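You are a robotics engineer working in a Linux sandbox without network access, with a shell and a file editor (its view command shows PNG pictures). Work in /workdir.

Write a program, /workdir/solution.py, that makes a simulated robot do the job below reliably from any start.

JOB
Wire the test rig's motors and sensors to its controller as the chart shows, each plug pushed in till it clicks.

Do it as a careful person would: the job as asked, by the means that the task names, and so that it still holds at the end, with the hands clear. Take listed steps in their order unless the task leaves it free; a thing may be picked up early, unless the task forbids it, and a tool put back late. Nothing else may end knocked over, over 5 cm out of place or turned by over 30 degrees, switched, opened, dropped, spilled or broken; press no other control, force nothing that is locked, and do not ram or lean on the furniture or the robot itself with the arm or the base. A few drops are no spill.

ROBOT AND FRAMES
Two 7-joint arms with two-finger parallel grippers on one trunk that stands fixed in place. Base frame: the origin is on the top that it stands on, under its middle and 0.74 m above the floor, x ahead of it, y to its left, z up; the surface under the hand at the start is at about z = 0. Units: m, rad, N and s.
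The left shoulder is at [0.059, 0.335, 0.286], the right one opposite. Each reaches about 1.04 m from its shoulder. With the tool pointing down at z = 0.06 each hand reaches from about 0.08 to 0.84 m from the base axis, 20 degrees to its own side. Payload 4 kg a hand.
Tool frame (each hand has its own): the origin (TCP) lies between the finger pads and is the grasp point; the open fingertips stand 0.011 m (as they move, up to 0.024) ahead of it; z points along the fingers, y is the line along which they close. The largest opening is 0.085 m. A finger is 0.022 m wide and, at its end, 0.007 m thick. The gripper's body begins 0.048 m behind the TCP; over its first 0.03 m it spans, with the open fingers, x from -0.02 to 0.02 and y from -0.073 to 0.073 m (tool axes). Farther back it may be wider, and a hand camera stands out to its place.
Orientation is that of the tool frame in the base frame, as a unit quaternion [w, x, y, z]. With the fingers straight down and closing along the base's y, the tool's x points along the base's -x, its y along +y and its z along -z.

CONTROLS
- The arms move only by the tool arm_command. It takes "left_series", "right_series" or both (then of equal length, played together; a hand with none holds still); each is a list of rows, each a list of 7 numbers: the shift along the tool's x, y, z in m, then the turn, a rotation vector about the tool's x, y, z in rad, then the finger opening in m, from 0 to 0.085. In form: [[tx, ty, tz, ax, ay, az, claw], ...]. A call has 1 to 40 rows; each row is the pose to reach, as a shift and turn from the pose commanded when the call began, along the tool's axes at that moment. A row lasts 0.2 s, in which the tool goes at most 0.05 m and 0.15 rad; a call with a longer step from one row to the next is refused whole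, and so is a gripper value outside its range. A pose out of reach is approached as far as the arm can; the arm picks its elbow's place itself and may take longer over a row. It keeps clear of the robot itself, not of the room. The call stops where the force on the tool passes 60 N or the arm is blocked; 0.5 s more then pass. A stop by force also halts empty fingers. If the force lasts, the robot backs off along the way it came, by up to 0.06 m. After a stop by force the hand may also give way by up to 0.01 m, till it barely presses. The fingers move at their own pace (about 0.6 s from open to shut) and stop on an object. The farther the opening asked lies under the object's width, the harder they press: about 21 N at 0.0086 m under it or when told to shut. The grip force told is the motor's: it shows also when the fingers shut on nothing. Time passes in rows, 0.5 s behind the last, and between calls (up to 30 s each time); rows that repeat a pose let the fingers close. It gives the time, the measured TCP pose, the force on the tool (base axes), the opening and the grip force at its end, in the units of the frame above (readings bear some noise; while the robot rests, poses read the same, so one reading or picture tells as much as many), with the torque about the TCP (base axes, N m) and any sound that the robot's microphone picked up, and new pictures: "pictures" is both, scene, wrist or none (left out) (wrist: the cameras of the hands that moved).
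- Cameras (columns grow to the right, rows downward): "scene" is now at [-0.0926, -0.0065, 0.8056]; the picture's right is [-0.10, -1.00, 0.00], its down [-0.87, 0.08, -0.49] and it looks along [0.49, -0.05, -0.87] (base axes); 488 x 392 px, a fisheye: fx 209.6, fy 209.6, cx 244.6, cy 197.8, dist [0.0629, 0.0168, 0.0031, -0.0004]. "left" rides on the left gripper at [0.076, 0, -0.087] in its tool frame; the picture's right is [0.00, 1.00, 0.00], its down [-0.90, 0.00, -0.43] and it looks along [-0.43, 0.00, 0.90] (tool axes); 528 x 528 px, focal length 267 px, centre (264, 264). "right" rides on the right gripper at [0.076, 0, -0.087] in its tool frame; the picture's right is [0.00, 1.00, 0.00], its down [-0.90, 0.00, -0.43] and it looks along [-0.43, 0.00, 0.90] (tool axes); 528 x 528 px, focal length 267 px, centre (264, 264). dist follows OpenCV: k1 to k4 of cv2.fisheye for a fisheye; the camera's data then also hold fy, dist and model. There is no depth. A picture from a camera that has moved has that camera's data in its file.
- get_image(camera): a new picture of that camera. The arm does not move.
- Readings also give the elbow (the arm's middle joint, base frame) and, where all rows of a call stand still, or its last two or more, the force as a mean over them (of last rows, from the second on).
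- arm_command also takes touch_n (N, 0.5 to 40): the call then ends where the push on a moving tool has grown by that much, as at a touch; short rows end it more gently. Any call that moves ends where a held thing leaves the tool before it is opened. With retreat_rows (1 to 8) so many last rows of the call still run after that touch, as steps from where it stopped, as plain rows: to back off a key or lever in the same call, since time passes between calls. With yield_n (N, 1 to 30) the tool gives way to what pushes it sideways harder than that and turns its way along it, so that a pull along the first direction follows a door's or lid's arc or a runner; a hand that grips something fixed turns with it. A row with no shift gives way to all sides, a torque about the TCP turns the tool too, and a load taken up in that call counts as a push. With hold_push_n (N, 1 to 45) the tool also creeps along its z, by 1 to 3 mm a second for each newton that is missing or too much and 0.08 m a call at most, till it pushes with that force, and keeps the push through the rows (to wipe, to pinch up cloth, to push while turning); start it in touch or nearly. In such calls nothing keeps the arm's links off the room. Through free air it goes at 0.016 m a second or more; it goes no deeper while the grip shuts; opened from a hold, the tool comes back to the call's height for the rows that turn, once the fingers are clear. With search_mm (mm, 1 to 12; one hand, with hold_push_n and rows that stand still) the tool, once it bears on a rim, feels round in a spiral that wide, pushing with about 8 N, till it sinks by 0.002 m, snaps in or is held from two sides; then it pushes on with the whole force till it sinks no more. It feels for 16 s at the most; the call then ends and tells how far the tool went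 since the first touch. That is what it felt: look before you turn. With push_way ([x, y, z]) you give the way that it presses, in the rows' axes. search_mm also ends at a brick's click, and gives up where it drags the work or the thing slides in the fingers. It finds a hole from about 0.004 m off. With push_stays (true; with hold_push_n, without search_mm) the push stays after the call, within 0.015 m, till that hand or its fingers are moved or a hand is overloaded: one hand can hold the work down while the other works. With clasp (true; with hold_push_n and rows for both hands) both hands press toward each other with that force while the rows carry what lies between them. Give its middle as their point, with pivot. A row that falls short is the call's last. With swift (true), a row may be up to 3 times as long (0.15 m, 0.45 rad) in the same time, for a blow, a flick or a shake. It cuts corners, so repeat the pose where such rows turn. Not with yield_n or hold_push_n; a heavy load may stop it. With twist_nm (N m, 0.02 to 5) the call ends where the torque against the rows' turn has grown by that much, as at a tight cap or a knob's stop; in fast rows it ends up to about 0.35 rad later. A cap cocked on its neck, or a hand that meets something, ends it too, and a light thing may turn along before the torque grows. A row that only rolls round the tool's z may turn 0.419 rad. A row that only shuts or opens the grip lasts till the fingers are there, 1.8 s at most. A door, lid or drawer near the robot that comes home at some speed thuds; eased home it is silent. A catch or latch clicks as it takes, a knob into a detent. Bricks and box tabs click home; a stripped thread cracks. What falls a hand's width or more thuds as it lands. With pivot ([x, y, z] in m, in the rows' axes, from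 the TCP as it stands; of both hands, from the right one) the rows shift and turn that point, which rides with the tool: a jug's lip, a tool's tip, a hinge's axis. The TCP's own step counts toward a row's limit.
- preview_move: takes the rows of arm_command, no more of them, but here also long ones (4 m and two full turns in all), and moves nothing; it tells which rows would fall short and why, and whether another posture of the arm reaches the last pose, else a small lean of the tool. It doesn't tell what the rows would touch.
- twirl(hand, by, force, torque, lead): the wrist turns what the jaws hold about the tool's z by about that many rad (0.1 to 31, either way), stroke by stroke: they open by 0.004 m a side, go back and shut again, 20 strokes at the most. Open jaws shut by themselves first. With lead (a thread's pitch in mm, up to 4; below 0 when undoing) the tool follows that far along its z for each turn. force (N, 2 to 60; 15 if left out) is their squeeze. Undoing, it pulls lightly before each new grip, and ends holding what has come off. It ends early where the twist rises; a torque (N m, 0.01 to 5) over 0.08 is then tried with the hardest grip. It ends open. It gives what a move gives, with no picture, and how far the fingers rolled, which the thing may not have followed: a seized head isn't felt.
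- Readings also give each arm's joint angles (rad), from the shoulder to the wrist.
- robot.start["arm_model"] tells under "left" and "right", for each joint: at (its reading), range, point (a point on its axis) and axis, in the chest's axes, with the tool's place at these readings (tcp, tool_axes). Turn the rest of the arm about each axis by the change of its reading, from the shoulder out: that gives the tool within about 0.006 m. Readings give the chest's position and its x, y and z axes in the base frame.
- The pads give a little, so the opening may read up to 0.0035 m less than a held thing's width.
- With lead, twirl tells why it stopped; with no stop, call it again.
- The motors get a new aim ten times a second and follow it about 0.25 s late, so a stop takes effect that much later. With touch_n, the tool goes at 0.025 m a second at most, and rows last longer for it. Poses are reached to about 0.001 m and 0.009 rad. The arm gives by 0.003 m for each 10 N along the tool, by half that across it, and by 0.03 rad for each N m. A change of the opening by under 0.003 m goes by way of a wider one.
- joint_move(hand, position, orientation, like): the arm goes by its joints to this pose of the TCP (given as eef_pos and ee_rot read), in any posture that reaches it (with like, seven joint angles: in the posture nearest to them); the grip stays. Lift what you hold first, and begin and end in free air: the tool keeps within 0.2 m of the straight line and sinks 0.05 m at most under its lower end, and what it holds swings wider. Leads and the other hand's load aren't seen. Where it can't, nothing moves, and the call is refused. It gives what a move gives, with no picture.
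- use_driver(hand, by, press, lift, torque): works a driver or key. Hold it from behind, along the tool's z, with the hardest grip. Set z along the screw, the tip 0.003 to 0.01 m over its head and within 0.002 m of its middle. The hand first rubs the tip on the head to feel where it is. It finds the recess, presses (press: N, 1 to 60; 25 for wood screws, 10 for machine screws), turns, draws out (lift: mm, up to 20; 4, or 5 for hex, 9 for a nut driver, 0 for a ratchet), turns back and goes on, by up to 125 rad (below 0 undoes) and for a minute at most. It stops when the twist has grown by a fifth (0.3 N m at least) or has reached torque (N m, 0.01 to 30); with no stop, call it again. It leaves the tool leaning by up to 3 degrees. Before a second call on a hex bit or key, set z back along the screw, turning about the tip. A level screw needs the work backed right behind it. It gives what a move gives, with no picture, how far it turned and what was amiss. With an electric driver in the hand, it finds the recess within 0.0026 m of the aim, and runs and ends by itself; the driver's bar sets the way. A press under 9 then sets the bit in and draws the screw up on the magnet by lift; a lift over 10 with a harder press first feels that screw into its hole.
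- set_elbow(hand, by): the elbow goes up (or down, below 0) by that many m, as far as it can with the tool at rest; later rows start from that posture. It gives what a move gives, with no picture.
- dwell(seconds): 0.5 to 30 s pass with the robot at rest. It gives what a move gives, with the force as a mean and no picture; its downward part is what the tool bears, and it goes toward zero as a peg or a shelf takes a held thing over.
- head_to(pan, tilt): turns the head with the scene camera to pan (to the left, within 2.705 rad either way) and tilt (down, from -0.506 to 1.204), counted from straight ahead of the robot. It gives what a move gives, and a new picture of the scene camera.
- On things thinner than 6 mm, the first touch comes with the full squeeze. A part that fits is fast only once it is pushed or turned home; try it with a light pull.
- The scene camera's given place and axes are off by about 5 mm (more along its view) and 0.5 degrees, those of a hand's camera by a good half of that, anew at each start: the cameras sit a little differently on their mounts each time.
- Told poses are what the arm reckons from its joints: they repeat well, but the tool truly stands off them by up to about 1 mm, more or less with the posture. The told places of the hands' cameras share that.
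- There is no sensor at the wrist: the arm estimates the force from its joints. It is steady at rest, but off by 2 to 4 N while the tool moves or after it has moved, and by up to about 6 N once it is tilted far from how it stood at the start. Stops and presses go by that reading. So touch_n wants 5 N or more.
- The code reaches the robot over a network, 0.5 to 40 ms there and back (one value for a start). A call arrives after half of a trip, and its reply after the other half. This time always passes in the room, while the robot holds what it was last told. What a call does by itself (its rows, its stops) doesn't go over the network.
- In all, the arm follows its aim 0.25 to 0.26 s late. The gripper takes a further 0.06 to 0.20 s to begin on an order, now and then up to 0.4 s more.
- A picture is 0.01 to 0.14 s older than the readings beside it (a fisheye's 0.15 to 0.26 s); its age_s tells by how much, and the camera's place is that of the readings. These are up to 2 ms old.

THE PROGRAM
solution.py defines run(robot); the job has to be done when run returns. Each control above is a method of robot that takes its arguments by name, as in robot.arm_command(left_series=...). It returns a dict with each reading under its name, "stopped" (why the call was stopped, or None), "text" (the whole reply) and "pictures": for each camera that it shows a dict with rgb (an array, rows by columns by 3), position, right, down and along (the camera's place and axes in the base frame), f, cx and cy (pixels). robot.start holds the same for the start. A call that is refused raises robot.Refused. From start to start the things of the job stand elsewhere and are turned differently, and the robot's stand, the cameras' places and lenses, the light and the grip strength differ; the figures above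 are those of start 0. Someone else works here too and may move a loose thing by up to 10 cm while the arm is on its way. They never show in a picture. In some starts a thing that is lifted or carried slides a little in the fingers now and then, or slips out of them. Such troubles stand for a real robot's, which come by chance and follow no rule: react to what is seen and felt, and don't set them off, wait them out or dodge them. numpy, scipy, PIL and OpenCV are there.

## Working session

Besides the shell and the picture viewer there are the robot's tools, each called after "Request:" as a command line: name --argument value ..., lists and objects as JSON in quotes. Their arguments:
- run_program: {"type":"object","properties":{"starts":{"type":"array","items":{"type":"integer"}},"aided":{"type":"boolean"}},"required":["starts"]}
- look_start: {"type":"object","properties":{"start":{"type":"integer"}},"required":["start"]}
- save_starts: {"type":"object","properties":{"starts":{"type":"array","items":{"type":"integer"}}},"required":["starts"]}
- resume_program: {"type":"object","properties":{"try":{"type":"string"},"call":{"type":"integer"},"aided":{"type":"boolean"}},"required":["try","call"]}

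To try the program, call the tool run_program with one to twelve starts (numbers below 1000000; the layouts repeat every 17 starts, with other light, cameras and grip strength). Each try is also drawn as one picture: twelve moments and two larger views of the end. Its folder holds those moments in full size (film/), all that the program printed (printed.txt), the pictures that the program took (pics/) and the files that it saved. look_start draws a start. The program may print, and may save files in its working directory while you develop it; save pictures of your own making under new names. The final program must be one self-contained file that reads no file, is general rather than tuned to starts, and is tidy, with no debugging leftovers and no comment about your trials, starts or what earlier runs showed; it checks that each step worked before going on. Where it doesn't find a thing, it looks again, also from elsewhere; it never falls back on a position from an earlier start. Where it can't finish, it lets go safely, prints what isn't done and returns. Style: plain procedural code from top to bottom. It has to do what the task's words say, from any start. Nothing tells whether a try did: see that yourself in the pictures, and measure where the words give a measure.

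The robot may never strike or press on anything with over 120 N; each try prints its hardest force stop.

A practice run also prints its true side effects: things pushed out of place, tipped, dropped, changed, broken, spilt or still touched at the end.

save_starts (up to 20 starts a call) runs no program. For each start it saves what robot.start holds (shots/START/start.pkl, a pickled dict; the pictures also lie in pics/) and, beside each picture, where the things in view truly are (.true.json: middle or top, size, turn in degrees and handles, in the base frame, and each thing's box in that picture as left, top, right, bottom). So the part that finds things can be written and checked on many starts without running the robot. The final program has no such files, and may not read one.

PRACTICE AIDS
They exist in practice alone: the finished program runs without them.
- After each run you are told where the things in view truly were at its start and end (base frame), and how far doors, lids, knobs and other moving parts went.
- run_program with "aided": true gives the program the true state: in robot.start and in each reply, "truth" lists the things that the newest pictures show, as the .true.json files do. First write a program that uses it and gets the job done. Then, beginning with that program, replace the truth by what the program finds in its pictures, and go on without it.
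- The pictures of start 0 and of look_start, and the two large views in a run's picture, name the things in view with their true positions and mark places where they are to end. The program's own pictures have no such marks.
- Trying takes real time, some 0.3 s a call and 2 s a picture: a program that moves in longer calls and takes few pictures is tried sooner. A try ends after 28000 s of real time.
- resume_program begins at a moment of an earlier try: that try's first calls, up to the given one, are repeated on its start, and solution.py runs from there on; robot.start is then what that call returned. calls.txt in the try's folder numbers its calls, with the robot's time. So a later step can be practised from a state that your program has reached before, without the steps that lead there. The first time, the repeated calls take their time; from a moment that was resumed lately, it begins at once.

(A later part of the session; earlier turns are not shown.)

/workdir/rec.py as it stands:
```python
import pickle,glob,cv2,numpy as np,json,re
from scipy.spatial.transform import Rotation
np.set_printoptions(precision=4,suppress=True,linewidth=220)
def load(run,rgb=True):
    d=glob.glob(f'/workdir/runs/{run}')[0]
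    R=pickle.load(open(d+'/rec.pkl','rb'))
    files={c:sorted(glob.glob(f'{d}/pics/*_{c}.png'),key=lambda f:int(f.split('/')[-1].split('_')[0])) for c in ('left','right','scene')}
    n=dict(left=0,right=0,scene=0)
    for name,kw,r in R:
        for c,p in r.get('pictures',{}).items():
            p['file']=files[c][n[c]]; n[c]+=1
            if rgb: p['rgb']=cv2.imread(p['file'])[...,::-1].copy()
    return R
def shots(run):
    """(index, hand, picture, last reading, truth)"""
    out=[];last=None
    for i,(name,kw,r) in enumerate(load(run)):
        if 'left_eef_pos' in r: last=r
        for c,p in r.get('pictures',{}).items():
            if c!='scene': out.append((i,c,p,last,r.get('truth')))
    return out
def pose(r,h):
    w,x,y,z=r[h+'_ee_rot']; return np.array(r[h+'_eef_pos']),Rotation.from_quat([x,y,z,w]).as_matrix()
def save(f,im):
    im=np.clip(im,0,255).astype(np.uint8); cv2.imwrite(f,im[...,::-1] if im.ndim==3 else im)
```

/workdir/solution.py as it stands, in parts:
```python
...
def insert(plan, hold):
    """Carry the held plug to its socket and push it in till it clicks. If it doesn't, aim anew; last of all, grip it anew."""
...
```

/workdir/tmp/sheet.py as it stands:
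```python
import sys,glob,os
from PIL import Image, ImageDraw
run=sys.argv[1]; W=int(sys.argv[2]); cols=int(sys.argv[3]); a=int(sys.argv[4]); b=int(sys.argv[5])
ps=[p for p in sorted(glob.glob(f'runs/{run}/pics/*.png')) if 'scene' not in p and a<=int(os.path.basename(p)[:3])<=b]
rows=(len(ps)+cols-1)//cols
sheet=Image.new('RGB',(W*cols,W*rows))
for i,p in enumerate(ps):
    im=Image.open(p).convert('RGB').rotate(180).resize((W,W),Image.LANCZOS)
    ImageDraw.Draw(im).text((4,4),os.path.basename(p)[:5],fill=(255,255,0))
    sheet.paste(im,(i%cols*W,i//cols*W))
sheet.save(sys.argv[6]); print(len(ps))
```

View /workdir/tmp/g.png

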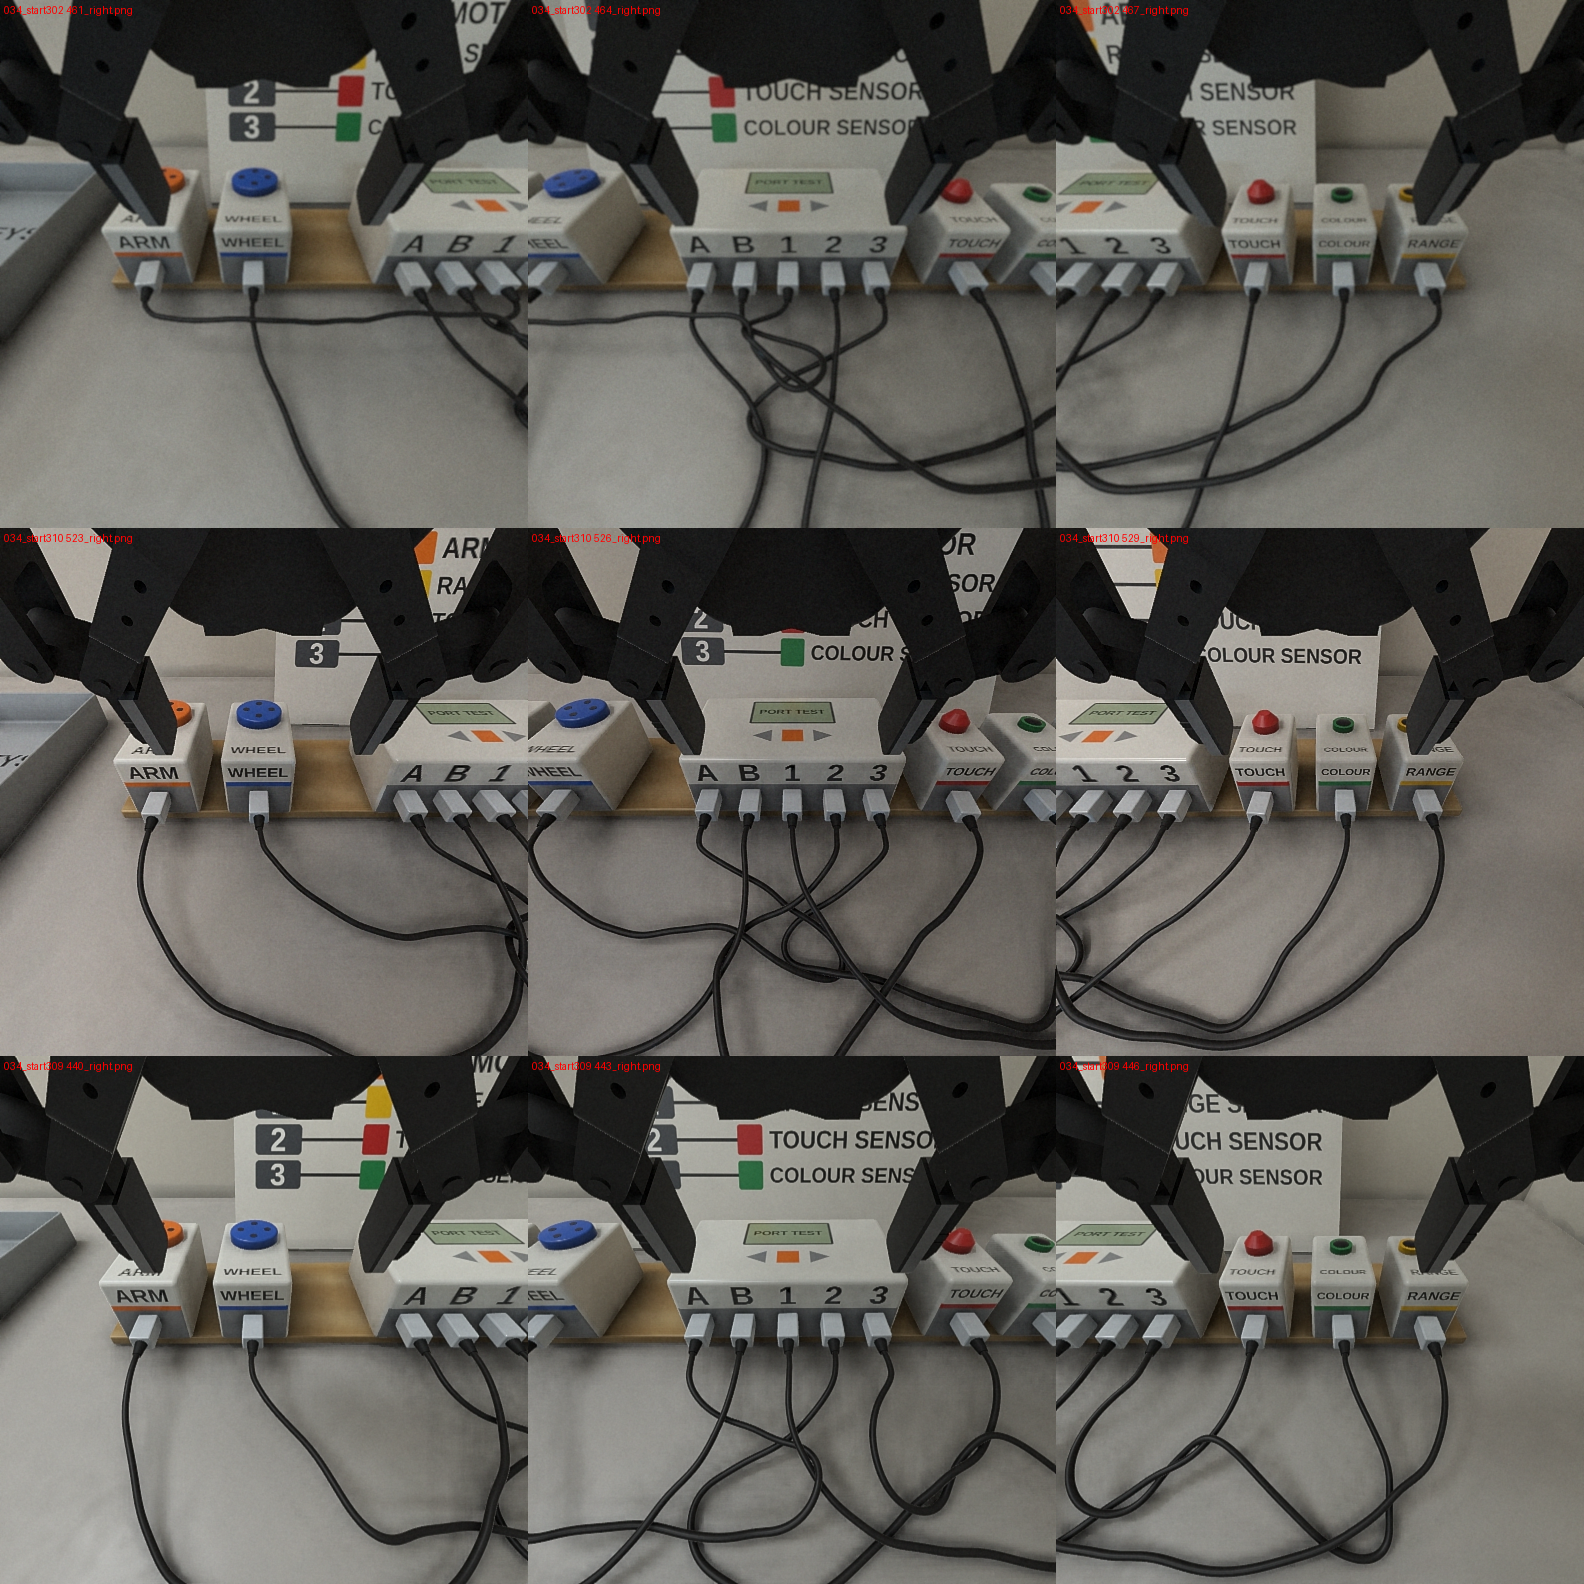

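```bash
cd /workdir; cat tmp/verify.py; for r in 020 022 023 026 028 030 031; do python3 tmp/verify.py $r 2>/dev/null; done | awk '{print $NF, $1, $2}' | sort -t. -k1,1n | sort -n | head -12; sed -n '1285,1330p;1398,1470p' solution.py; python3 tmp/sheet.py 034_start310 200 10 0 999 tmp/s310.png
```

```text
# verify.py RUNPREFIX: wiring from the truth of the last overview of aided runs
import sys,glob,os; sys.path.insert(0,'/workdir')
from rec import *
N={.265:'ARM',.185:'WHL',.066:'A',.033:'B',0:'1',-.033:'2',-.066:'3',-.135:'TCH',-.2:'COL',-.265:'RNG'}
GOOD={frozenset(p) for p in (('ARM','B'),('WHL','A'),('RNG','1'),('TCH','2'),('COL','3'))}
for pre in sys.argv[1:]:
  for d in sorted(glob.glob(f'/workdir/runs/{pre}_start*')):
    run=os.path.basename(d); R=load(run,False) if os.path.exists(d+"/rec.pkl") else None
    if R is None: print(run,"no record"); continue
    T=[r['truth'] for n,kw,r in R if n=='get_image' and r.get('truth')][-1]
    rig=[t for t in T if t['name']=='test rig'][0]; yaw=np.radians(rig['yaw']+90); leads=[]; depth=[]
    for t in T:
        if t['name']=='black lead': leads.append([])
        if t['name']=='lead plug':
            v=np.array(t['centre'])-rig['centre']; a=v[0]*np.cos(yaw)+v[1]*np.sin(yaw); l=-v[0]*np.sin(yaw)+v[1]*np.cos(yaw)
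            leads[-1].append(N[min(N,key=lambda k:abs(k-l))] if t['centre'][2]>0.03 else 'loose'); depth.append((l,a))
    depth=np.array(depth); res=depth[:,1]-np.polyval(np.polyfit(*depth.T,1),depth[:,0])
    print(run,'OK ' if {frozenset(l) for l in leads}==GOOD else 'BAD '+str(leads),'depth %.1f'%(depth[:,1].mean()*1000),'res %.1f..%.1f'%(res.min()*1000,res.max()*1000))
-3.0..1.2 028_start156 OK
-2.9..0.8 023_start94 OK
-2.0..0.9 020_start55 OK
-1.9..0.8 028_start150 OK
-1.8..1.1 026_start129 OK
-1.6..0.6 023_start99 OK
-1.6..0.8 031_start246 OK
-1.6..1.3 022_start20 OK
-1.5..0.7 023_start93 OK
-1.5..0.8 030_start241 OK
-1.4..0.6 030_start238 OK
-1.4..0.7 028_start149 OK

def short_of(hand, hold, socket):
    """How far the held plug still has to go to its seat."""
    return (holding_pose(hold, seat(socket))[0] - pose(hand)[0]) @ heading(state["rig"]["yaw"])


def press(hand, hold, socket, beyond):
    """A short press past the seat and back to it, too brief to shove the rig. Tell whether the latch clicked."""
    position, axes = pose(hand)
    way, short = heading(state["rig"]["yaw"]), short_of(hand, hold, socket)
    steps = (short + beyond, short + beyond, short - 0.002)
    command(hand, [row(hand, (position, axes), position + step * way, axes) for step in steps])
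    return heard("snap")


def press_home(hand, hold, socket, entered):
    """Press the held plug till it clicks, feeling for the socket's middle where it doesn't slide in freely."""
    for beyond in (0.006, 0.009, 0.012):
        if holds_plug(hand) and not heard("snap") and (not entered or short_of(hand, hold, socket) > NOSE - 0.002):
            command(hand, [row(hand, pose(hand), *pose(hand))] * 3, hold_push_n=8, search_mm=4,
                    push_way=[float(v) for v in hold["nose"]])
        if heard("snap"):
            return True
        if short_of(hand, hold, socket) > NOSE - 0.002 or not holds_plug(hand):
            return False
        if press(hand, hold, socket, beyond):
            return True
        entered = False
    return False


def push_in(hand, hold, socket):
    """Enter the held plug gently and press it home."""
    before = holding_pose(hold, seat(socket, NOSE + 0.005))
    move(hand, [before], step=0.005)
    settle(hand, *before)
    entered = move(hand, [holding_pose(hold, seat(socket, 0.0065))], step=0.002, touch_n=8)
    return press_home(hand, hold, socket, entered)


def fit_to_insert(hand, hold, socket):
    """Whether the plug, held like this, can be seated before the fingers meet the rig."""
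    position, axes = holding_pose(hold, seat(socket))
    fingers = position + np.array([[-0.011, 0.0, TIP], [-0.011, 0.0, -0.015]]) @ axes.T
    return (not on_its_side(hand) and rig_coordinates(fingers)[0].max() < -0.001
            and would_reach(hand, [holding_pose(hold, seat(socket, short)) for short in (STAND_OFF, -0.004)]))
def righting_plan(scene, plan):
    """For a held plug that lies rolled, a plan that tips it flat or leans the hand to meet it, each way in turn; or None."""
    hand, (position, axes) = plan["hand"], pose(plan["hand"])
    for way in (state["rolled_way"], -state["rolled_way"]):
        trial = dict(plan, roll=0.33 * way)
        if on_its_side(hand):
            trial.update(action="shift", held=dict(plan["held"], by="boot"), pitch=0.0, tipping=way * TIPPING_ROLL)
            trial["roll"] = -0.22 * way * can_take(hand, trial["held"], 0.0, -0.22 * way)
            trial["spot"] = clear_spot(scene, trial)[1]
            if not (trial["spot"] and would_reach(hand, [(position + 0.04 * UP, axes), laying_pose(trial, trial["spot"])])):
                continue
        if can_take(hand, trial["held"], trial["pitch"], trial["roll"]):
            state["rolled_way"] = -way
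            return trial
    return None


def regrip(scene, plan, grips):
    let_go(plan["hand"], GRIPS["body"]["opening"])
    return carry_out(scene, plan, grips - 1)


def carry_out(scene, plan, grips=2):
    """Take the plan's plug and insert or shift it, gripping anew if it sits badly. Give the step that failed, or None."""
    hand, pitch, roll, by = plan["hand"], plan["pitch"], plan["roll"], grip_of(plan["held"])
    held = look_closely(hand, plan["held"], pitch, roll)
    if held is None or not close_on(hand, *grasp_pose(held, pitch, roll)):
        return by
    plan = dict(plan, held=held)
    if grips > 1 and by == "body" and holds_plug(hand) and (on_its_side(hand) or gap(hand) > 0.019):
        righting = righting_plan(scene, plan)
        if righting:
            return regrip(scene, righting, grips)
    if not GRIPS[by]["holds"][0] < gap(hand) < GRIPS[by]["holds"][1] + 0.006 * abs(roll):
        let_go(hand, GRIPS[by]["opening"])
        return by
    if plan["action"] == "insert":
        hold = hold_of(hand, held)
        if fit_to_insert(hand, hold, plan["socket"]):
            plan["socket"]["filled"] = insert(plan, hold)
            return None if plan["socket"]["filled"] else "insert"
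        droop = np.arctan2(hold["nose"][2], -hold["nose"][0]) - pitch
        if grips > 1 and droop > 0.05 and can_take(hand, held, pitch - droop, roll):
            return regrip(scene, dict(plan, pitch=pitch - droop), grips)
        plan["spot"] = clear_spot(scene, plan)[1]
        if plan["spot"] is None:
            let_go(hand, GRIPS[by]["opening"])
            return by
    return None if shift(plan) else "shift"


def grip_seated(hand, socket, pitch):
    position, axes = carrying_pose(seat(socket, 0.003), pitch)
    return bring(hand, position + 0.06 * UP, axes, RELEASE_GAP) and close_on(hand, position, axes)


def press_again(socket):
    """Grip a plug that stands in its socket and press it. Tell whether it clicked; if it never has, lay it down."""
    hands = sorted(state["hands"], key=lambda each: SIDE[each] * socket["left"])
    for hand, pitch in ((hand, pitch) for hand in hands for pitch in PITCHES if can_insert(hand, socket, pitch)):
        if grip_seated(hand, socket, pitch):
            hold = hold_of(hand, seat(socket, 0.003), False)
            loose = short_of(hand, hold, socket) > 0.004
            clicked = gap(hand) > 0.014 and (press(hand, hold, socket, 0.007) or loose and press_home(hand, hold, socket, False))
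            if clicked or socket["filled"]:
                let_go(hand, RELEASE_GAP)
            else:
                put_back(hand, grasp_pose(seat(socket, 0.09), pitch))
            return clicked
    return False


def undo(plan):
91
```

View /workdir/tmp/s310.png

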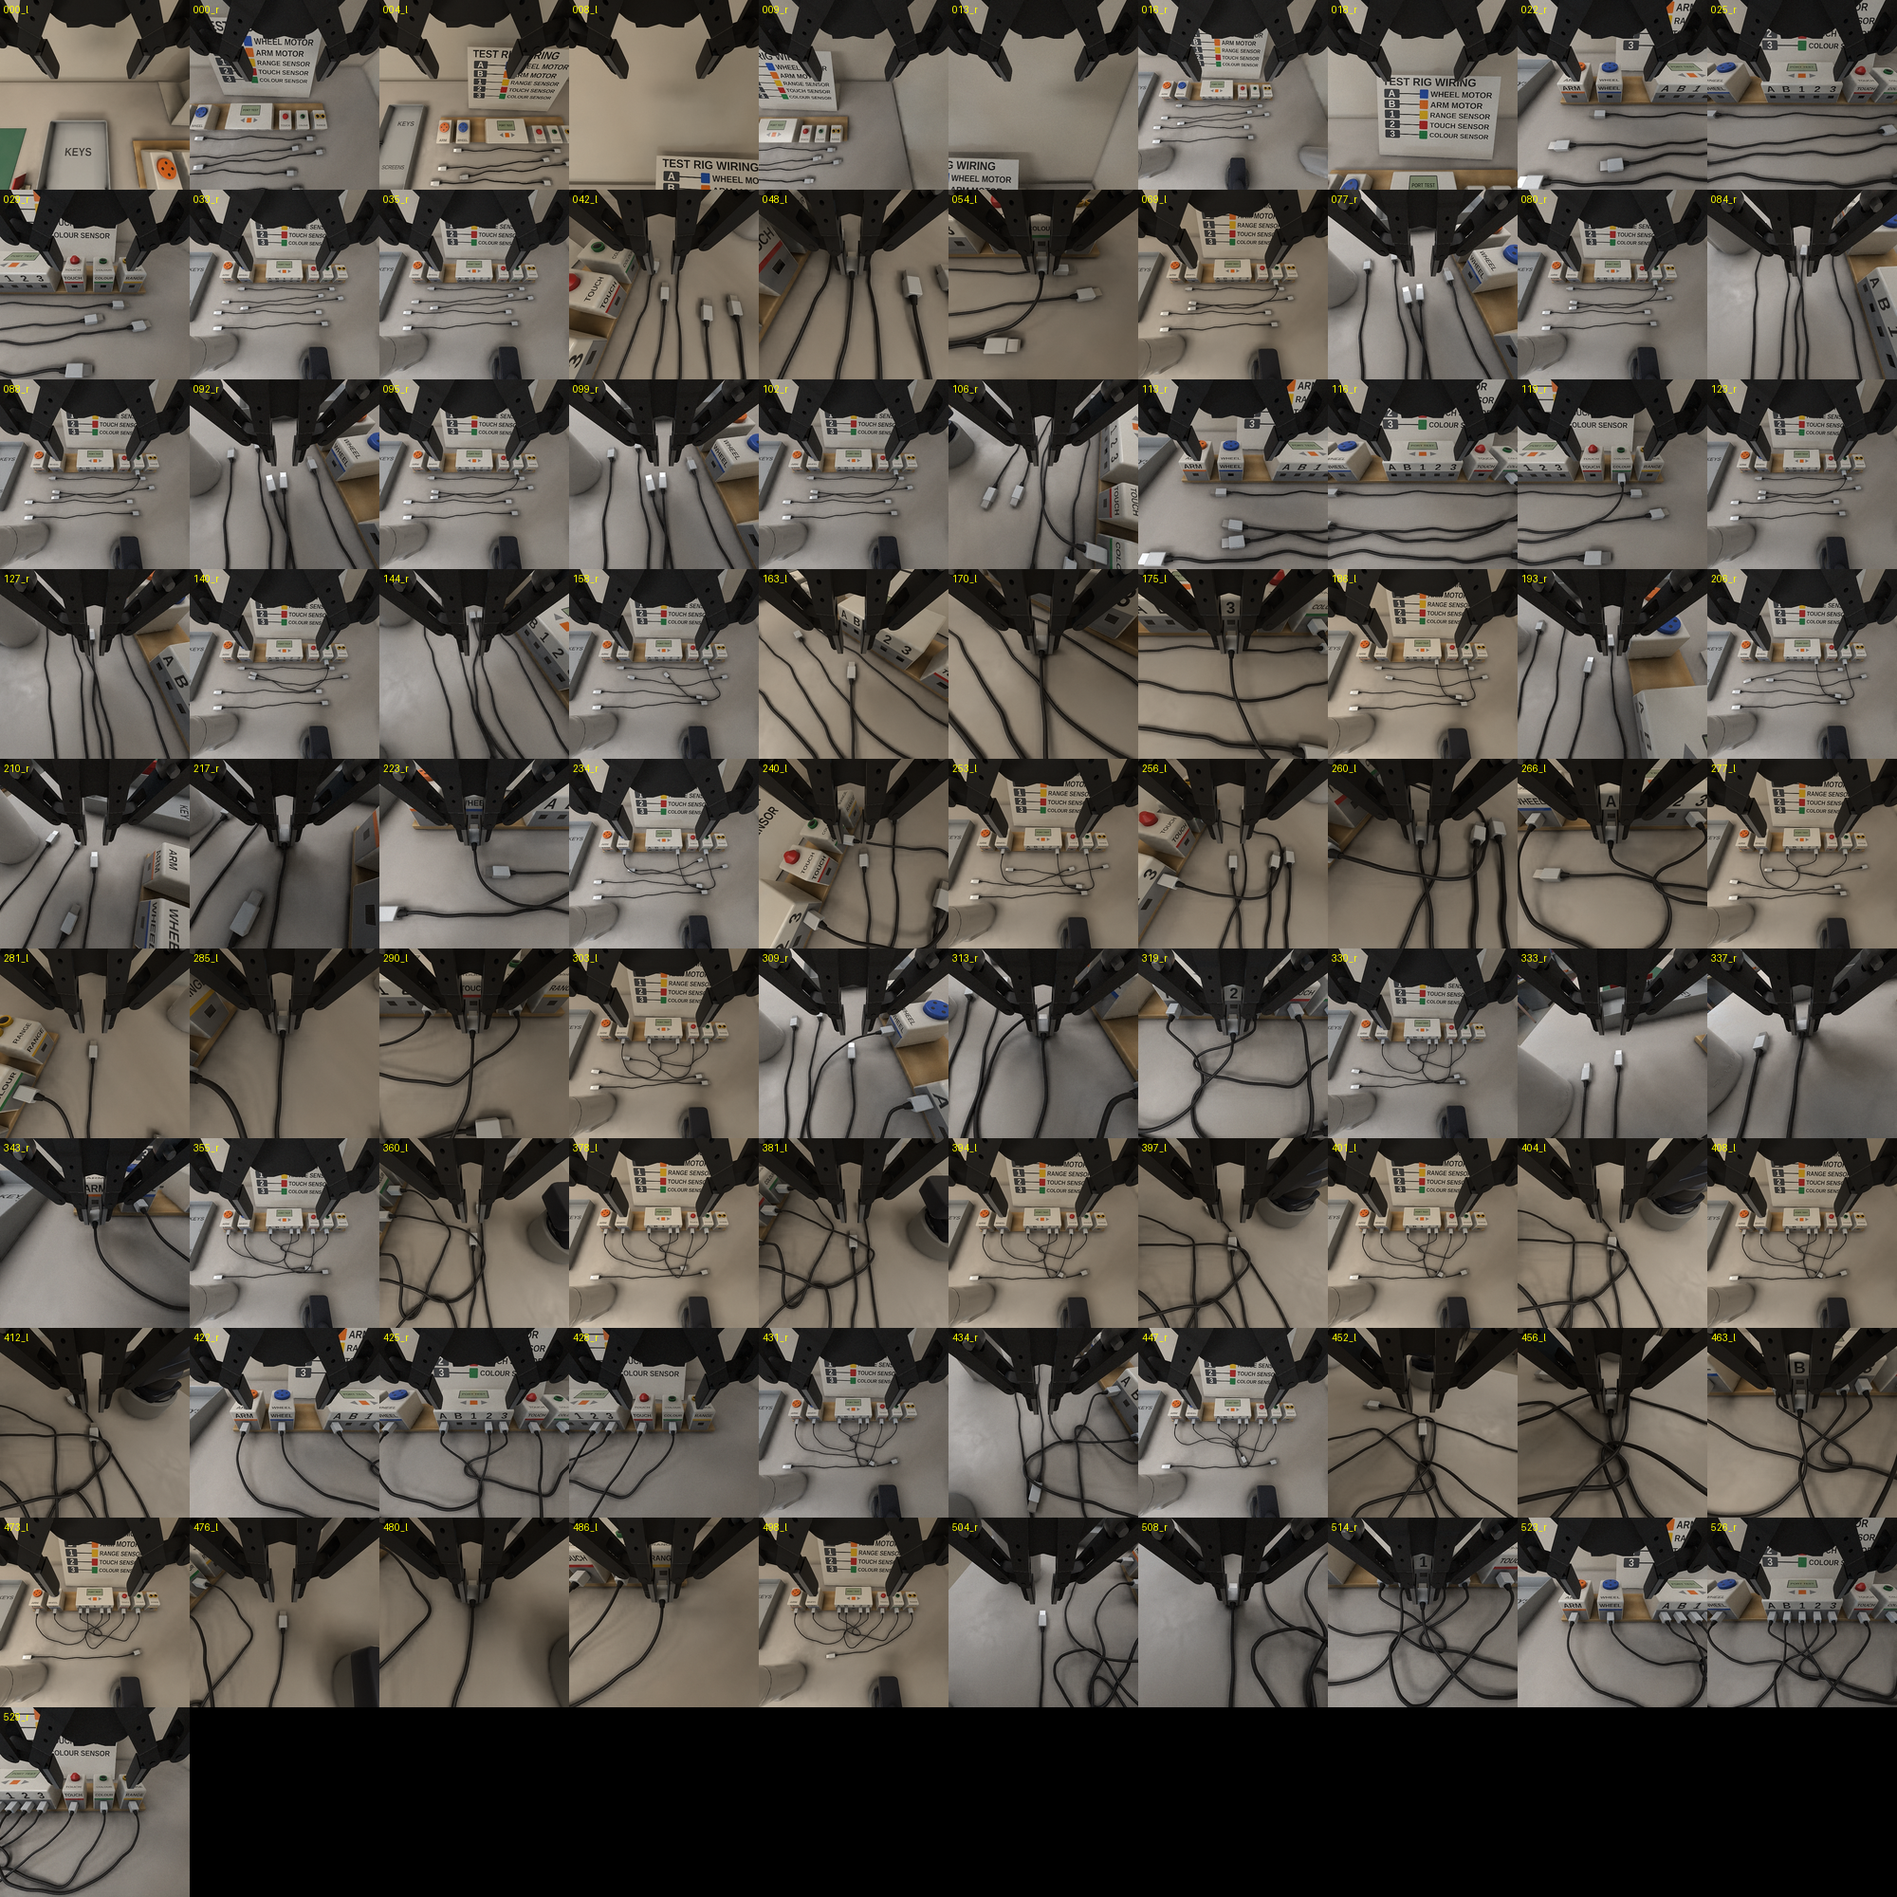

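```bash
cd /workdir; grep -n "popped" solution.py; sed -n '/^def inspect_sockets/,/^def all_filled/p' solution.py | head -60; sed -n '/^def empty_sockets/,/^def /p' solution.py;  sed -n '/^def heard/,/^def /p' solution.py
cat > tmp/drift.py <<'E'
import sys,re; sys.path.insert(0,'/workdir')
from rec import *
N={.265:'ARM',.185:'WHL',.066:'A',.033:'B',0:'1',-.033:'2',-.066:'3',-.135:'TCH',-.2:'COL',-.265:'RNG'}
for run in sys.argv[1:]:
    R=load(run,False); print('==',run); last={}; rig=None
    for i,(n,kw,r) in enumerate(R):
        t=r.get('text','') if isinstance(r,dict) else ''
        s=[l for l in t.splitlines() if 'sound' in l.lower() or 'heard' in l.lower()]
        if s: print(i,n,round(r.get('clock',0)),s[0][:120])
        T=r.get('truth') if isinstance(r,dict) else None
        if not T or n!='get_image': continue
        g=[t for t in T if t['name']=='test rig']
        if not g: continue
        rig=g[0]; yaw=np.radians(rig['yaw']+90)
        for t in T:
            if t['name']=='lead plug' and 0.03<t['centre'][2]<0.04:
                v=np.array(t['centre'])-rig['centre']; a=v[0]*np.cos(yaw)+v[1]*np.sin(yaw); l=-v[0]*np.sin(yaw)+v[1]*np.cos(yaw)
                k=N[min(N,key=lambda k:abs(k-l))]
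                if a>-0.08 and (k not in last or abs(a-last[k])>0.0012): print('   ',i,k,'%.1f'%(a*1000),'yaw %.0f'%(t['yaw']-rig['yaw'])); last[k]=a
E
python3 tmp/drift.py 028_start156 023_start94 020_start55
```

```text
107:    state["popped"] = state["popped"] or heard("pop")
1478:        socket["filled"] = state["popped"] = False
1549:    popped, state["popped"] = state["popped"], False
1552:            popped = socket["filled"] = False
1556:        if popped and socket["filled"]:
1557:            popped = not press_again(socket)
1632:        if state["popped"] or all_filled() or state["stuck"] % 6 == 5:
1681:                 side=1, doubts=0, stuck=0, rolled_way=1, popped=False)
def inspect_sockets():
    """Note which sockets are empty, and correct the rig's place by them. After a pop, find the plug that gave."""
    popped, state["popped"] = state["popped"], False
    for socket, mouth in empty_sockets((0.18, 0.0, -0.18)):
        if socket["filled"]:
            popped = socket["filled"] = False
            note_fallen(socket)
        track_rig(socket, mouth)
    for socket in state["sockets"]:
        if popped and socket["filled"]:
            popped = not press_again(socket)


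def check_rig(view):
    """If the rig stands elsewhere than it was last seen, take its new place. Tell whether it shows."""
    board = find_board(view)
    if board is None:
        return False
    ends = board["middle"] + np.outer([-0.5, 0.5], RIG_LENGTH * leftward(board["yaw"]))
    ahead, left, _ = rig_coordinates(ends)
    if abs(ahead).max() > 0.01 or abs(left.mean()) > 0.01:
        state["rig"] = board
        inspect_sockets()
    return True


def survey_table():
    """Look down on the table, from more places till the rig and all loose plugs show."""
    scenes, rig_shows = [], False
    for ahead, left, z in ((-0.135, 0, 0.35), (-0.12, 0, 0.47), (-0.135, 0.15, 0.37), (-0.135, -0.15, 0.37)):
        position = rig_point(ahead, left, z)
        position[:2] = np.clip(position[:2], [0.19, -0.22], [0.4, 0.22])
        for view in view_from(position, tool()):
            if not rig_shows and check_rig(view):
                scenes, rig_shows = [], True
            patch = table_map(view, rig_point(-0.14, 0, 0), (0.23, 0.52), 0.0015, BODY[2] / 2)
            seated = [seat(socket)["at"] for socket in state["sockets"] if socket["filled"]]
            plugs = [plug for plug in find_plugs(patch)
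                     if all(np.linalg.norm(at_height(view, plug["at"], SOCKET_Z) - at) > 0.014 for at in seated)]
            loose = len(state["sockets"]) - len(seated)
            scenes.append({"patch": patch, "plugs": plugs[:loose], "missing": len(plugs) < loose})
            if rig_shows and len(plugs) >= loose:
                return scenes[-1]
    return max(scenes, key=lambda scene: len(scene["plugs"]), default=None)


def lift_rig_off(plug):
    """If the rig's end stands on this plug's cable, lift that end and set it down just behind the cable."""
    ahead, left, _ = rig_coordinates(beside(plug, -np.linspace(0.02, 0.15, 27)))
    under = ahead[(abs(left) < RIG_LENGTH / 2) & (ahead > 0.002)]
    side = np.sign(left[0])
    if not len(under) or abs(rig_coordinates(plug["at"])[1]) < RIG_LENGTH / 2:
        return False
    last, inner = [socket["left"] for socket in sorted(state["sockets"], key=lambda each: -side * each["left"])[:2]]
    back, yaw, opening = min(under[0] + 0.018, 0.08), state["rig"]["yaw"], 0.78 * abs(last - inner)
    position, axes = rig_point(0.035, last, RIG_HEIGHT + 0.002), tool(yaw)
    for hand in sorted(state["hands"], key=lambda each: -side * SIDE[each]):
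        if within_reach(hand, position, axes) and bring(hand, position + 0.06 * UP, axes, opening):
            if close_on(hand, position, axes) and gap(hand) > 0.6 * opening:
                end = position + back * heading(yaw), tool(yaw - side * back / RIG_LENGTH)
def empty_sockets(lefts):
    """Look at the sockets from close by. Give those that are empty, each with where it was seen."""
    found = []
    for view in views_of_sockets(lefts):
        for seen in see_sockets(view):
            ahead, left, _ = rig_coordinates(seen["at"])
            socket = min(state["sockets"], key=lambda each: abs(each["left"] - left))
            if np.hypot(ahead, left - socket["left"]) < 0.012:
                found.append((socket, seen["at"]))
    return found


def inspect_sockets():
def heard(sound):
    return sound in str(state["last"].get("heard"))


def command(hand, rows, **options):
== 028_start156
48 arm_command 105 heard: snap
    54 COL -72.5 yaw -1
99 arm_command 204 heard: snap
    105 3 -71.2 yaw 0
135 arm_command 272 heard: snap
    141 WHL -70.8 yaw 0
324 arm_command 628 heard: snap
    330 A -70.9 yaw 0
335 arm_command 649 heard: pop
    433 COL -74.5 yaw -6
    465 COL -77.4 yaw -13
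491 arm_command 960 heard: pop
565 arm_command 1100 heard: snap
    571 COL -71.5 yaw 0
    612 COL -73.5 yaw -6
    707 WHL -72.8 yaw -4
746 arm_command 1430 heard: snap
769 arm_command 1477 heard: snap
    775 TCH -70.4 yaw 0
868 arm_command 1667 heard: snap
    874 2 -70.6 yaw 0
908 arm_command 1747 heard: snap
    914 ARM -72.4 yaw 1
936 arm_command 1794 heard: snap
    943 B -70.4 yaw 0
958 arm_command 1831 heard: snap
    965 RNG -70.6 yaw 0
984 arm_command 1874 heard: snap
    990 1 -71.0 yaw 0
== 023_start94
48 arm_command 97 heard: snap
    55 COL -69.5 yaw 0
72 arm_command 140 heard: snap
    79 3 -70.2 yaw 0
95 arm_command 178 heard: snap
    102 WHL -70.8 yaw 0
121 arm_command 222 heard: snap
    128 A -70.9 yaw 0
143 arm_command 257 heard: snap
    150 TCH -70.4 yaw 0
    188 3 -71.9 yaw -3
    188 COL -71.7 yaw -1
    188 A -73.6 yaw 6
211 arm_command 376 heard: snap
    218 2 -71.1 yaw 0
235 arm_command 410 heard: snap
    242 ARM -69.1 yaw 0
260 arm_command 454 heard: snap
    267 B -70.4 yaw 0
288 arm_command 492 heard: snap
    295 RNG -72.3 yaw 0
311 arm_command 532 heard: snap
    318 1 -70.3 yaw 0
== 020_start55
59 arm_command 138 heard: snap
    66 COL -71.0 yaw -1
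88 arm_command 192 heard: snap
    95 3 -70.0 yaw 0
118 arm_command 246 heard: snap
    125 WHL -72.0 yaw 1
211 arm_command 414 heard: snap
    218 A -71.0 yaw 0
230 arm_command 441 heard: thud
    254 COL -73.0 yaw 6
297 arm_command 560 heard: snap
    304 TCH -70.0 yaw 0
323 arm_command 610 heard: snap
    330 2 -71.0 yaw 1
346 arm_command 650 heard: snap
    353 RNG -69.0 yaw 0
373 arm_command 692 heard: snap
    380 1 -70.0 yaw 0
396 arm_command 734 heard: snap
    403 B -70.0 yaw 0
472 arm_command 865 heard: snap
    479 ARM -72.0 yaw 2
```

```bash
cd /workdir; cmp solution.py runs/034_start300/solution.py && echo same; sed -n 1,70p solution.py; echo ...; grep -n -i -E "#|trial[s ]|start [0-9]|debug|earlier|todo|pickle|\.save|imwrite|time\.|print\(" solution.py | cut -c1-170; python3 -m pyflakes solution.py 2>&1 | head
```

```text
same
"""Wire a test rig's motors and sensors to its controller as the chart behind it shows."""
import cv2
import numpy as np
from scipy.ndimage import map_coordinates, maximum_filter, median_filter
from scipy.optimize import linear_sum_assignment
from scipy.spatial.transform import Rotation

HANDS = ("left", "right")
SIDE = {"left": 1.0, "right": -1.0}
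OTHER = {"left": "right", "right": "left"}
UP = np.array([0.0, 0.0, 1.0])

# The hand, in m.
OPEN = 0.085
TIP = 0.0245
WRIST = 0.3095
UPPER_ARM = 0.42
CAMERA = np.array([0.076, 0.0, -0.087])
EDGE_BIAS = np.array([0.0011, 0.0, 0.0019])
HAND_OUTLINE = np.array([[sx * x, sy * y, TIP - back] for sx in (-1, 1) for sy in (-1, 0, 1) for x, y, back in (
    (0.011, 0.019, 0.0), (0.011, 0.025, 0.01), (0.011, 0.032, 0.03), (0.018, 0.048, 0.042), (0.018, 0.054, 0.055),
    (0.018, 0.060, 0.07), (0.018, 0.067, 0.085), (0.04, 0.04, 0.10))]
    + [[x, y, -0.075] for x in (0.06, 0.08, 0.10) for y in (-0.03, 0.0, 0.03)])
WRIST_OUTLINE = np.array([[0.045 * np.cos(a), 0.045 * np.sin(a), z] for a in np.arange(8) * np.pi / 4 for z in (-0.15, -0.33)])
RELEASE_GAP = 0.021
POST_RADIUS = 0.055
GRIPS = {"body": {"ahead": -0.004, "z": 0.0038, "opening": 0.023, "holds": (0.011, 0.0162)},
         "boot": {"ahead": -0.026, "z": 0.0035, "opening": 0.014, "holds": (0.002, 0.009)},
         "cable": {"ahead": 0.0, "z": 0.0006, "opening": 0.013, "holds": (0.0005, 0.0045)}}
PITCHES = (0.08, 0.0, 0.18, 0.3, 0.42)
ROLLS = (0.0, 0.1, -0.1, 0.22, -0.22, 0.33, -0.33, 0.42, -0.42)
TIPPING_ROLL = 0.95
CARRY_Z = 0.07
FREE_Z = 0.17
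STAND_OFF = 0.036
DOUBTFUL = 0.003
TOUCH_SLACK = 0.0008

# The rig and its leads, in m.
RIG_LENGTH = 0.62
RIG_HEIGHT = 0.072
BOARD_HEIGHT = 0.025
SOCKET_Z = 0.036
BODY = np.array([0.024, 0.015, 0.013])
NOSE = 0.0125
NOSE_HEIGHT = 0.0072
BOOT = 0.010
BOOT_RADIUS = 0.004
CABLE = 0.403

# Odds against a cable's way: beyond the first it is as good as unseen, beyond the second there is none.
POOR_WAY = 8.0
NO_WAY = 12.0

state = {}


# ---------------------------------------------------------------- moving

def heading(yaw):
    return np.array([np.cos(yaw), np.sin(yaw), 0.0])


def leftward(yaw):
    return heading(yaw + np.pi / 2)


def wrap(angle):
    return (angle + np.pi) % (2 * np.pi) - np.pi

...
13:# The hand, in m.
39:# The rig and its leads, in m.
51:# Odds against a cable's way: beyond the first it is as good as unseen, beyond the second there is none.
58:# ---------------------------------------------------------------- moving
151:# ---------------------------------------------------------------- cameras
204:        trials = mount + step * (np.indices([2 * n + 1] * 3).reshape(3, -1).T - n)
205:        out, inside = (project(camera, edge + s * width * outward - trials[:, None]).T[::-1] for s in (1, -1))
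207:        mount = trials[np.sqrt(np.clip(contrast, 0, None)).sum(0).argmax()]
247:# ---------------------------------------------------------------- the rig and the chart
443:# ---------------------------------------------------------------- plugs and cables
482:        trials = best + (np.indices([2 * n + 1] * 3).reshape(3, -1).T - n) * [step, step, turn]
483:        cos, sin = np.cos(trials[:, 2:]), np.sin(trials[:, 2:])
484:        points = np.stack([trials[:, :1] + ahead * cos - left * sin, trials[:, 1:2] + ahead * sin + left * cos,
485:                           np.full((len(trials), len(marks)), plug["at"][2])], -1)
486:        best = trials[(read_map(patch, pale, points) @ by_pale + read_map(patch, "dark", points) @ by_dark).argmax()]
590:# ---------------------------------------------------------------- what the hands can do
809:# ---------------------------------------------------------------- which plug goes where
959:# ---------------------------------------------------------------- handling
1081:        trials = [dict(thing, at=beside(thing, 0.0, left), yaw=thing["yaw"] + turn)
1083:        darkness = [read_map(patch, 1 - patch["light"], beside(trial, *np.meshgrid(along, across))).mean() for trial in trials]
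1084:        found = trials[int(np.argmax(darkness))] if max(darkness) > 0.35 else None
1136:    """How well the edges of a plug between the fingers match the picture, for each of some trial holds."""
1402:        trial = dict(plan, roll=0.33 * way)
1484:# ---------------------------------------------------------------- the job
1669:        print("Not done: the rig's sockets and the chart could not be read.")
1672:            print(f"Not done: the lead for row {number} of the chart is not plugged in at both ends.")
1687:        print("Stopped, as the robot refused a call:", refusal)
python3.13: No module named pyflakes
```

Request:
run_program --starts '[312,313,314,315,316]' --aided false

```text
start 312: the program ran to its end; ended at 634 s after 333 calls; force stops 0; side effects: none; picture: runs/035_start312/film.png
truly, at the start (base frame, m): black lead middle [0.212, -0.131, 0.003]; lead plug middle [0.174, 0.087, 0.007], turned 10.0 degrees; lead plug middle [0.25, -0.349, 0.007], turned -170.0 degrees; black lead middle [0.222, 0.063, 0.003]; lead plug middle [0.2, 0.283, 0.007], turned 6.0 degrees; lead plug middle [0.244, -0.158, 0.007], turned -174.0 degrees; black lead middle [0.263, -0.005, 0.003]; lead plug middle [0.254, 0.216, 0.007], turned 2.0 degrees; lead plug middle [0.272, -0.227, 0.007], turned -178.0 degrees; black lead middle [0.312, 0.014, 0.004]; lead plug middle [0.307, 0.235, 0.007], turned 0.0 degrees; lead plug middle [0.338, -0.206, 0.007], turned -167.0 degrees; black lead middle [0.322, -0.074, 0.003]; lead plug middle [0.342, 0.147, 0.007], turned -5.0 degrees; lead plug middle [0.302, -0.294, 0.007], turned 175.0 degrees; test rig middle [0.447, -0.011, 0.043], turned -91.0 degrees
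truly, at the end (base frame, m): black lead middle [0.279, -0.138, 0.018]; lead plug middle [0.377, -0.01, 0.035], turned -91.0 degrees; lead plug middle [0.374, -0.275, 0.036], turned -91.0 degrees; black lead middle [0.28, 0.128, 0.015]; lead plug middle [0.378, 0.255, 0.036], turned -90.0 degrees; lead plug middle [0.377, 0.023, 0.036], turned -91.0 degrees; black lead middle [0.286, -0.046, 0.018]; lead plug middle [0.377, -0.043, 0.036], turned -90.0 degrees; lead plug middle [0.375, -0.145, 0.036], turned -91.0 degrees; black lead middle [0.263, 0.114, 0.018]; lead plug middle [0.379, 0.175, 0.036], turned -90.0 degrees; lead plug middle [0.378, 0.056, 0.036], turned -90.0 degrees; black lead middle [0.312, -0.078, 0.025]; lead plug middle [0.375, -0.075, 0.036], turned -92.0 degrees; lead plug middle [0.375, -0.21, 0.036], turned -91.0 degrees

start 313: the program ran to its end; ended at 715 s after 375 calls; force stops 0; side effects: none; picture: runs/035_start313/film.png
truly, at the start (base frame, m): black lead middle [0.122, -0.147, 0.003]; lead plug middle [0.079, 0.068, 0.007], turned 6.0 degrees; black lead middle [0.162, -0.004, 0.004]; lead plug middle [0.216, 0.21, 0.007], turned -14.0 degrees; lead plug middle [0.094, -0.215, 0.007], turned 157.0 degrees; black lead middle [0.219, -0.183, 0.004]; lead plug middle [0.235, 0.037, 0.007], turned -2.0 degrees; black lead middle [0.219, -0.097, 0.003]; lead plug middle [0.21, 0.123, 0.007], turned 2.0 degrees; lead plug middle [0.24, -0.317, 0.007], turned -177.0 degrees; black lead middle [0.291, -0.147, 0.003]; lead plug middle [0.294, 0.074, 0.007], turned -1.0 degrees; lead plug middle [0.289, -0.369, 0.007], turned 179.0 degrees; wiring chart middle [0.582, -0.175, 0.133], turned -90.0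 degrees; test rig middle [0.391, -0.095, 0.043], turned -90.0 degrees
truly, at the end (base frame, m): black lead middle [0.224, -0.225, 0.023]; lead plug middle [0.322, -0.096, 0.037], turned -89.0 degrees; lead plug middle [0.323, -0.36, 0.036], turned -92.0 degrees; black lead middle [0.218, 0.052, 0.019]; lead plug middle [0.322, -0.063, 0.036], turned -90.0 degrees; black lead middle [0.208, -0.178, 0.017]; lead plug middle [0.323, -0.128, 0.036], turned -91.0 degrees; lead plug middle [0.324, -0.231, 0.036], turned -89.0 degrees; black lead middle [0.22, -0.001, 0.014]; black lead middle [0.245, -0.173, 0.02]; lead plug middle [0.323, -0.162, 0.036], turned -90.0 degrees; lead plug middle [0.323, -0.295, 0.036], turned -92.0 degrees

start 314: the program ran to its end; ended at 615 s after 315 calls; force stops 0; side effects: none; picture: runs/035_start314/film.png
truly, at the start (base frame, m): black lead middle [0.204, -0.099, 0.003]; lead plug middle [0.196, 0.122, 0.007], turned 2.0 degrees; lead plug middle [0.211, -0.321, 0.007], turned -178.0 degrees; black lead middle [0.234, 0.007, 0.003]; lead plug middle [0.24, 0.228, 0.007], turned -2.0 degrees; lead plug middle [0.228, -0.215, 0.007], turned 178.0 degrees; black lead middle [0.26, -0.111, 0.003]; lead plug middle [0.269, 0.11, 0.007], turned -2.0 degrees; lead plug middle [0.251, -0.333, 0.007], turned 178.0 degrees; black lead middle [0.308, -0.101, 0.003]; lead plug middle [0.304, 0.121, 0.007], turned 1.0 degrees; lead plug middle [0.312, -0.322, 0.007], turned -179.0 degrees; black lead middle [0.335, -0.026, 0.003]; lead plug middle [0.323, 0.195, 0.007], turned 3.0 degrees; lead plug middle [0.347, -0.247, 0.007], turned -177.0 degrees; test rig middle [0.436, -0.05, 0.043], turned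 -90.0 degrees
truly, at the end (base frame, m): black lead middle [0.267, -0.178, 0.023]; lead plug middle [0.366, -0.05, 0.036], turned -90.0 degrees; lead plug middle [0.363, -0.314, 0.036], turned -92.0 degrees; black lead middle [0.265, 0.098, 0.017]; lead plug middle [0.366, -0.017, 0.036], turned -92.0 degrees; black lead middle [0.251, -0.131, 0.017]; lead plug middle [0.366, -0.083, 0.036], turned -90.0 degrees; lead plug middle [0.364, -0.185, 0.036], turned -90.0 degrees; black lead middle [0.267, -0.146, 0.016]; lead plug middle [0.366, -0.116, 0.036], turned -91.0 degrees; lead plug middle [0.365, -0.25, 0.036], turned -91.0 degrees; black lead middle [0.275, 0.029, 0.018]

start 315: the program ran to its end; ended at 595 s after 313 calls; force stops 0; side effects: none; picture: runs/035_start315/film.png
truly, at the start (base frame, m): black lead middle [0.178, -0.079, 0.003]; lead plug middle [0.181, 0.143, 0.007], turned -1.0 degrees; lead plug middle [0.175, -0.3, 0.007], turned 179.0 degrees; black lead middle [0.245, 0.08, 0.003]; lead plug middle [0.246, 0.301, 0.007], turned 0.0 degrees; lead plug middle [0.243, -0.142, 0.007], turned 180.0 degrees; black lead middle [0.358, -0.077, 0.003]; lead plug middle [0.362, 0.145, 0.007], turned -1.0 degrees; lead plug middle [0.354, -0.298, 0.007], turned 179.0 degrees; black lead middle [0.293, -0.069, 0.003]; lead plug middle [0.293, 0.152, 0.007], turned 0.0 degrees; lead plug middle [0.292, -0.291, 0.007], turned 180.0 degrees; black lead middle [0.318, 0.073, 0.003]; lead plug middle [0.31, 0.294, 0.007], turned 2.0 degrees; lead plug middle [0.326, -0.149, 0.007], turned -178.0 degrees; wiring chart middle [0.636, -0.004, 0.133], turned -91.0 degrees
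truly, at the end (base frame, m): black lead middle [0.294, -0.13, 0.019]; lead plug middle [0.389, 0.002, 0.035], turned -89.0 degrees; lead plug middle [0.394, -0.263, 0.036], turned -89.0 degrees; black lead middle [0.283, 0.148, 0.018]; lead plug middle [0.384, 0.267, 0.036], turned -89.0 degrees; lead plug middle [0.388, 0.036, 0.036], turned -90.0 degrees; black lead middle [0.305, -0.085, 0.016]; lead plug middle [0.39, -0.064, 0.036], turned -88.0 degrees; lead plug middle [0.391, -0.197, 0.036], turned -91.0 degrees; black lead middle [0.286, -0.075, 0.014]; lead plug middle [0.389, -0.03, 0.036], turned -90.0 degrees; lead plug middle [0.391, -0.133, 0.036], turned -89.0 degrees; black lead middle [0.294, 0.084, 0.018]; lead plug middle [0.385, 0.187, 0.036], turned -88.0 degrees; lead plug middle [0.388, 0.068, 0.036], turned -89.0 degrees

start 316: the program ran to its end; ended at 657 s after 340 calls; force stops 0; side effects: none; picture: runs/035_start316/film.png
truly, at the start (base frame, m): black lead middle [0.127, -0.02, 0.003]; lead plug middle [0.137, 0.201, 0.007], turned -3.0 degrees; lead plug middle [0.117, -0.242, 0.007], turned 177.0 degrees; black lead middle [0.231, 0.022, 0.003]; lead plug middle [0.267, 0.239, 0.007], turned -8.0 degrees; lead plug middle [0.194, -0.195, 0.007], turned 177.0 degrees; black lead middle [0.297, -0.183, 0.004]; lead plug middle [0.329, 0.035, 0.007], turned -7.0 degrees; lead plug middle [0.277, -0.402, 0.007], turned -178.0 degrees; black lead middle [0.229, -0.096, 0.003]; lead plug middle [0.268, 0.122, 0.007], turned -10.0 degrees; lead plug middle [0.186, -0.313, 0.007], turned 167.0 degrees; black lead middle [0.296, -0.077, 0.003]; lead plug middle [0.296, 0.142, 0.007], turned -8.0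 degrees; lead plug middle [0.298, -0.298, 0.007], turned 173.0 degrees; wiring chart middle [0.59, -0.074, 0.133], turned -91.0 degrees
truly, at the end (base frame, m): black lead middle [0.244, -0.228, 0.021]; lead plug middle [0.34, -0.096, 0.036], turned -89.0 degrees; lead plug middle [0.344, -0.361, 0.036], turned -89.0 degrees; black lead middle [0.234, 0.05, 0.017]; lead plug middle [0.339, -0.063, 0.036], turned -89.0 degrees; black lead middle [0.25, -0.187, 0.017]; lead plug middle [0.341, -0.162, 0.036], turned -89.0 degrees; lead plug middle [0.343, -0.295, 0.036], turned -91.0 degrees; black lead middle [0.232, -0.16, 0.015]; lead plug middle [0.34, -0.129, 0.036], turned -89.0 degrees; lead plug middle [0.342, -0.231, 0.036], turned -89.0 degrees; black lead middle [0.243, -0.014, 0.016]
```

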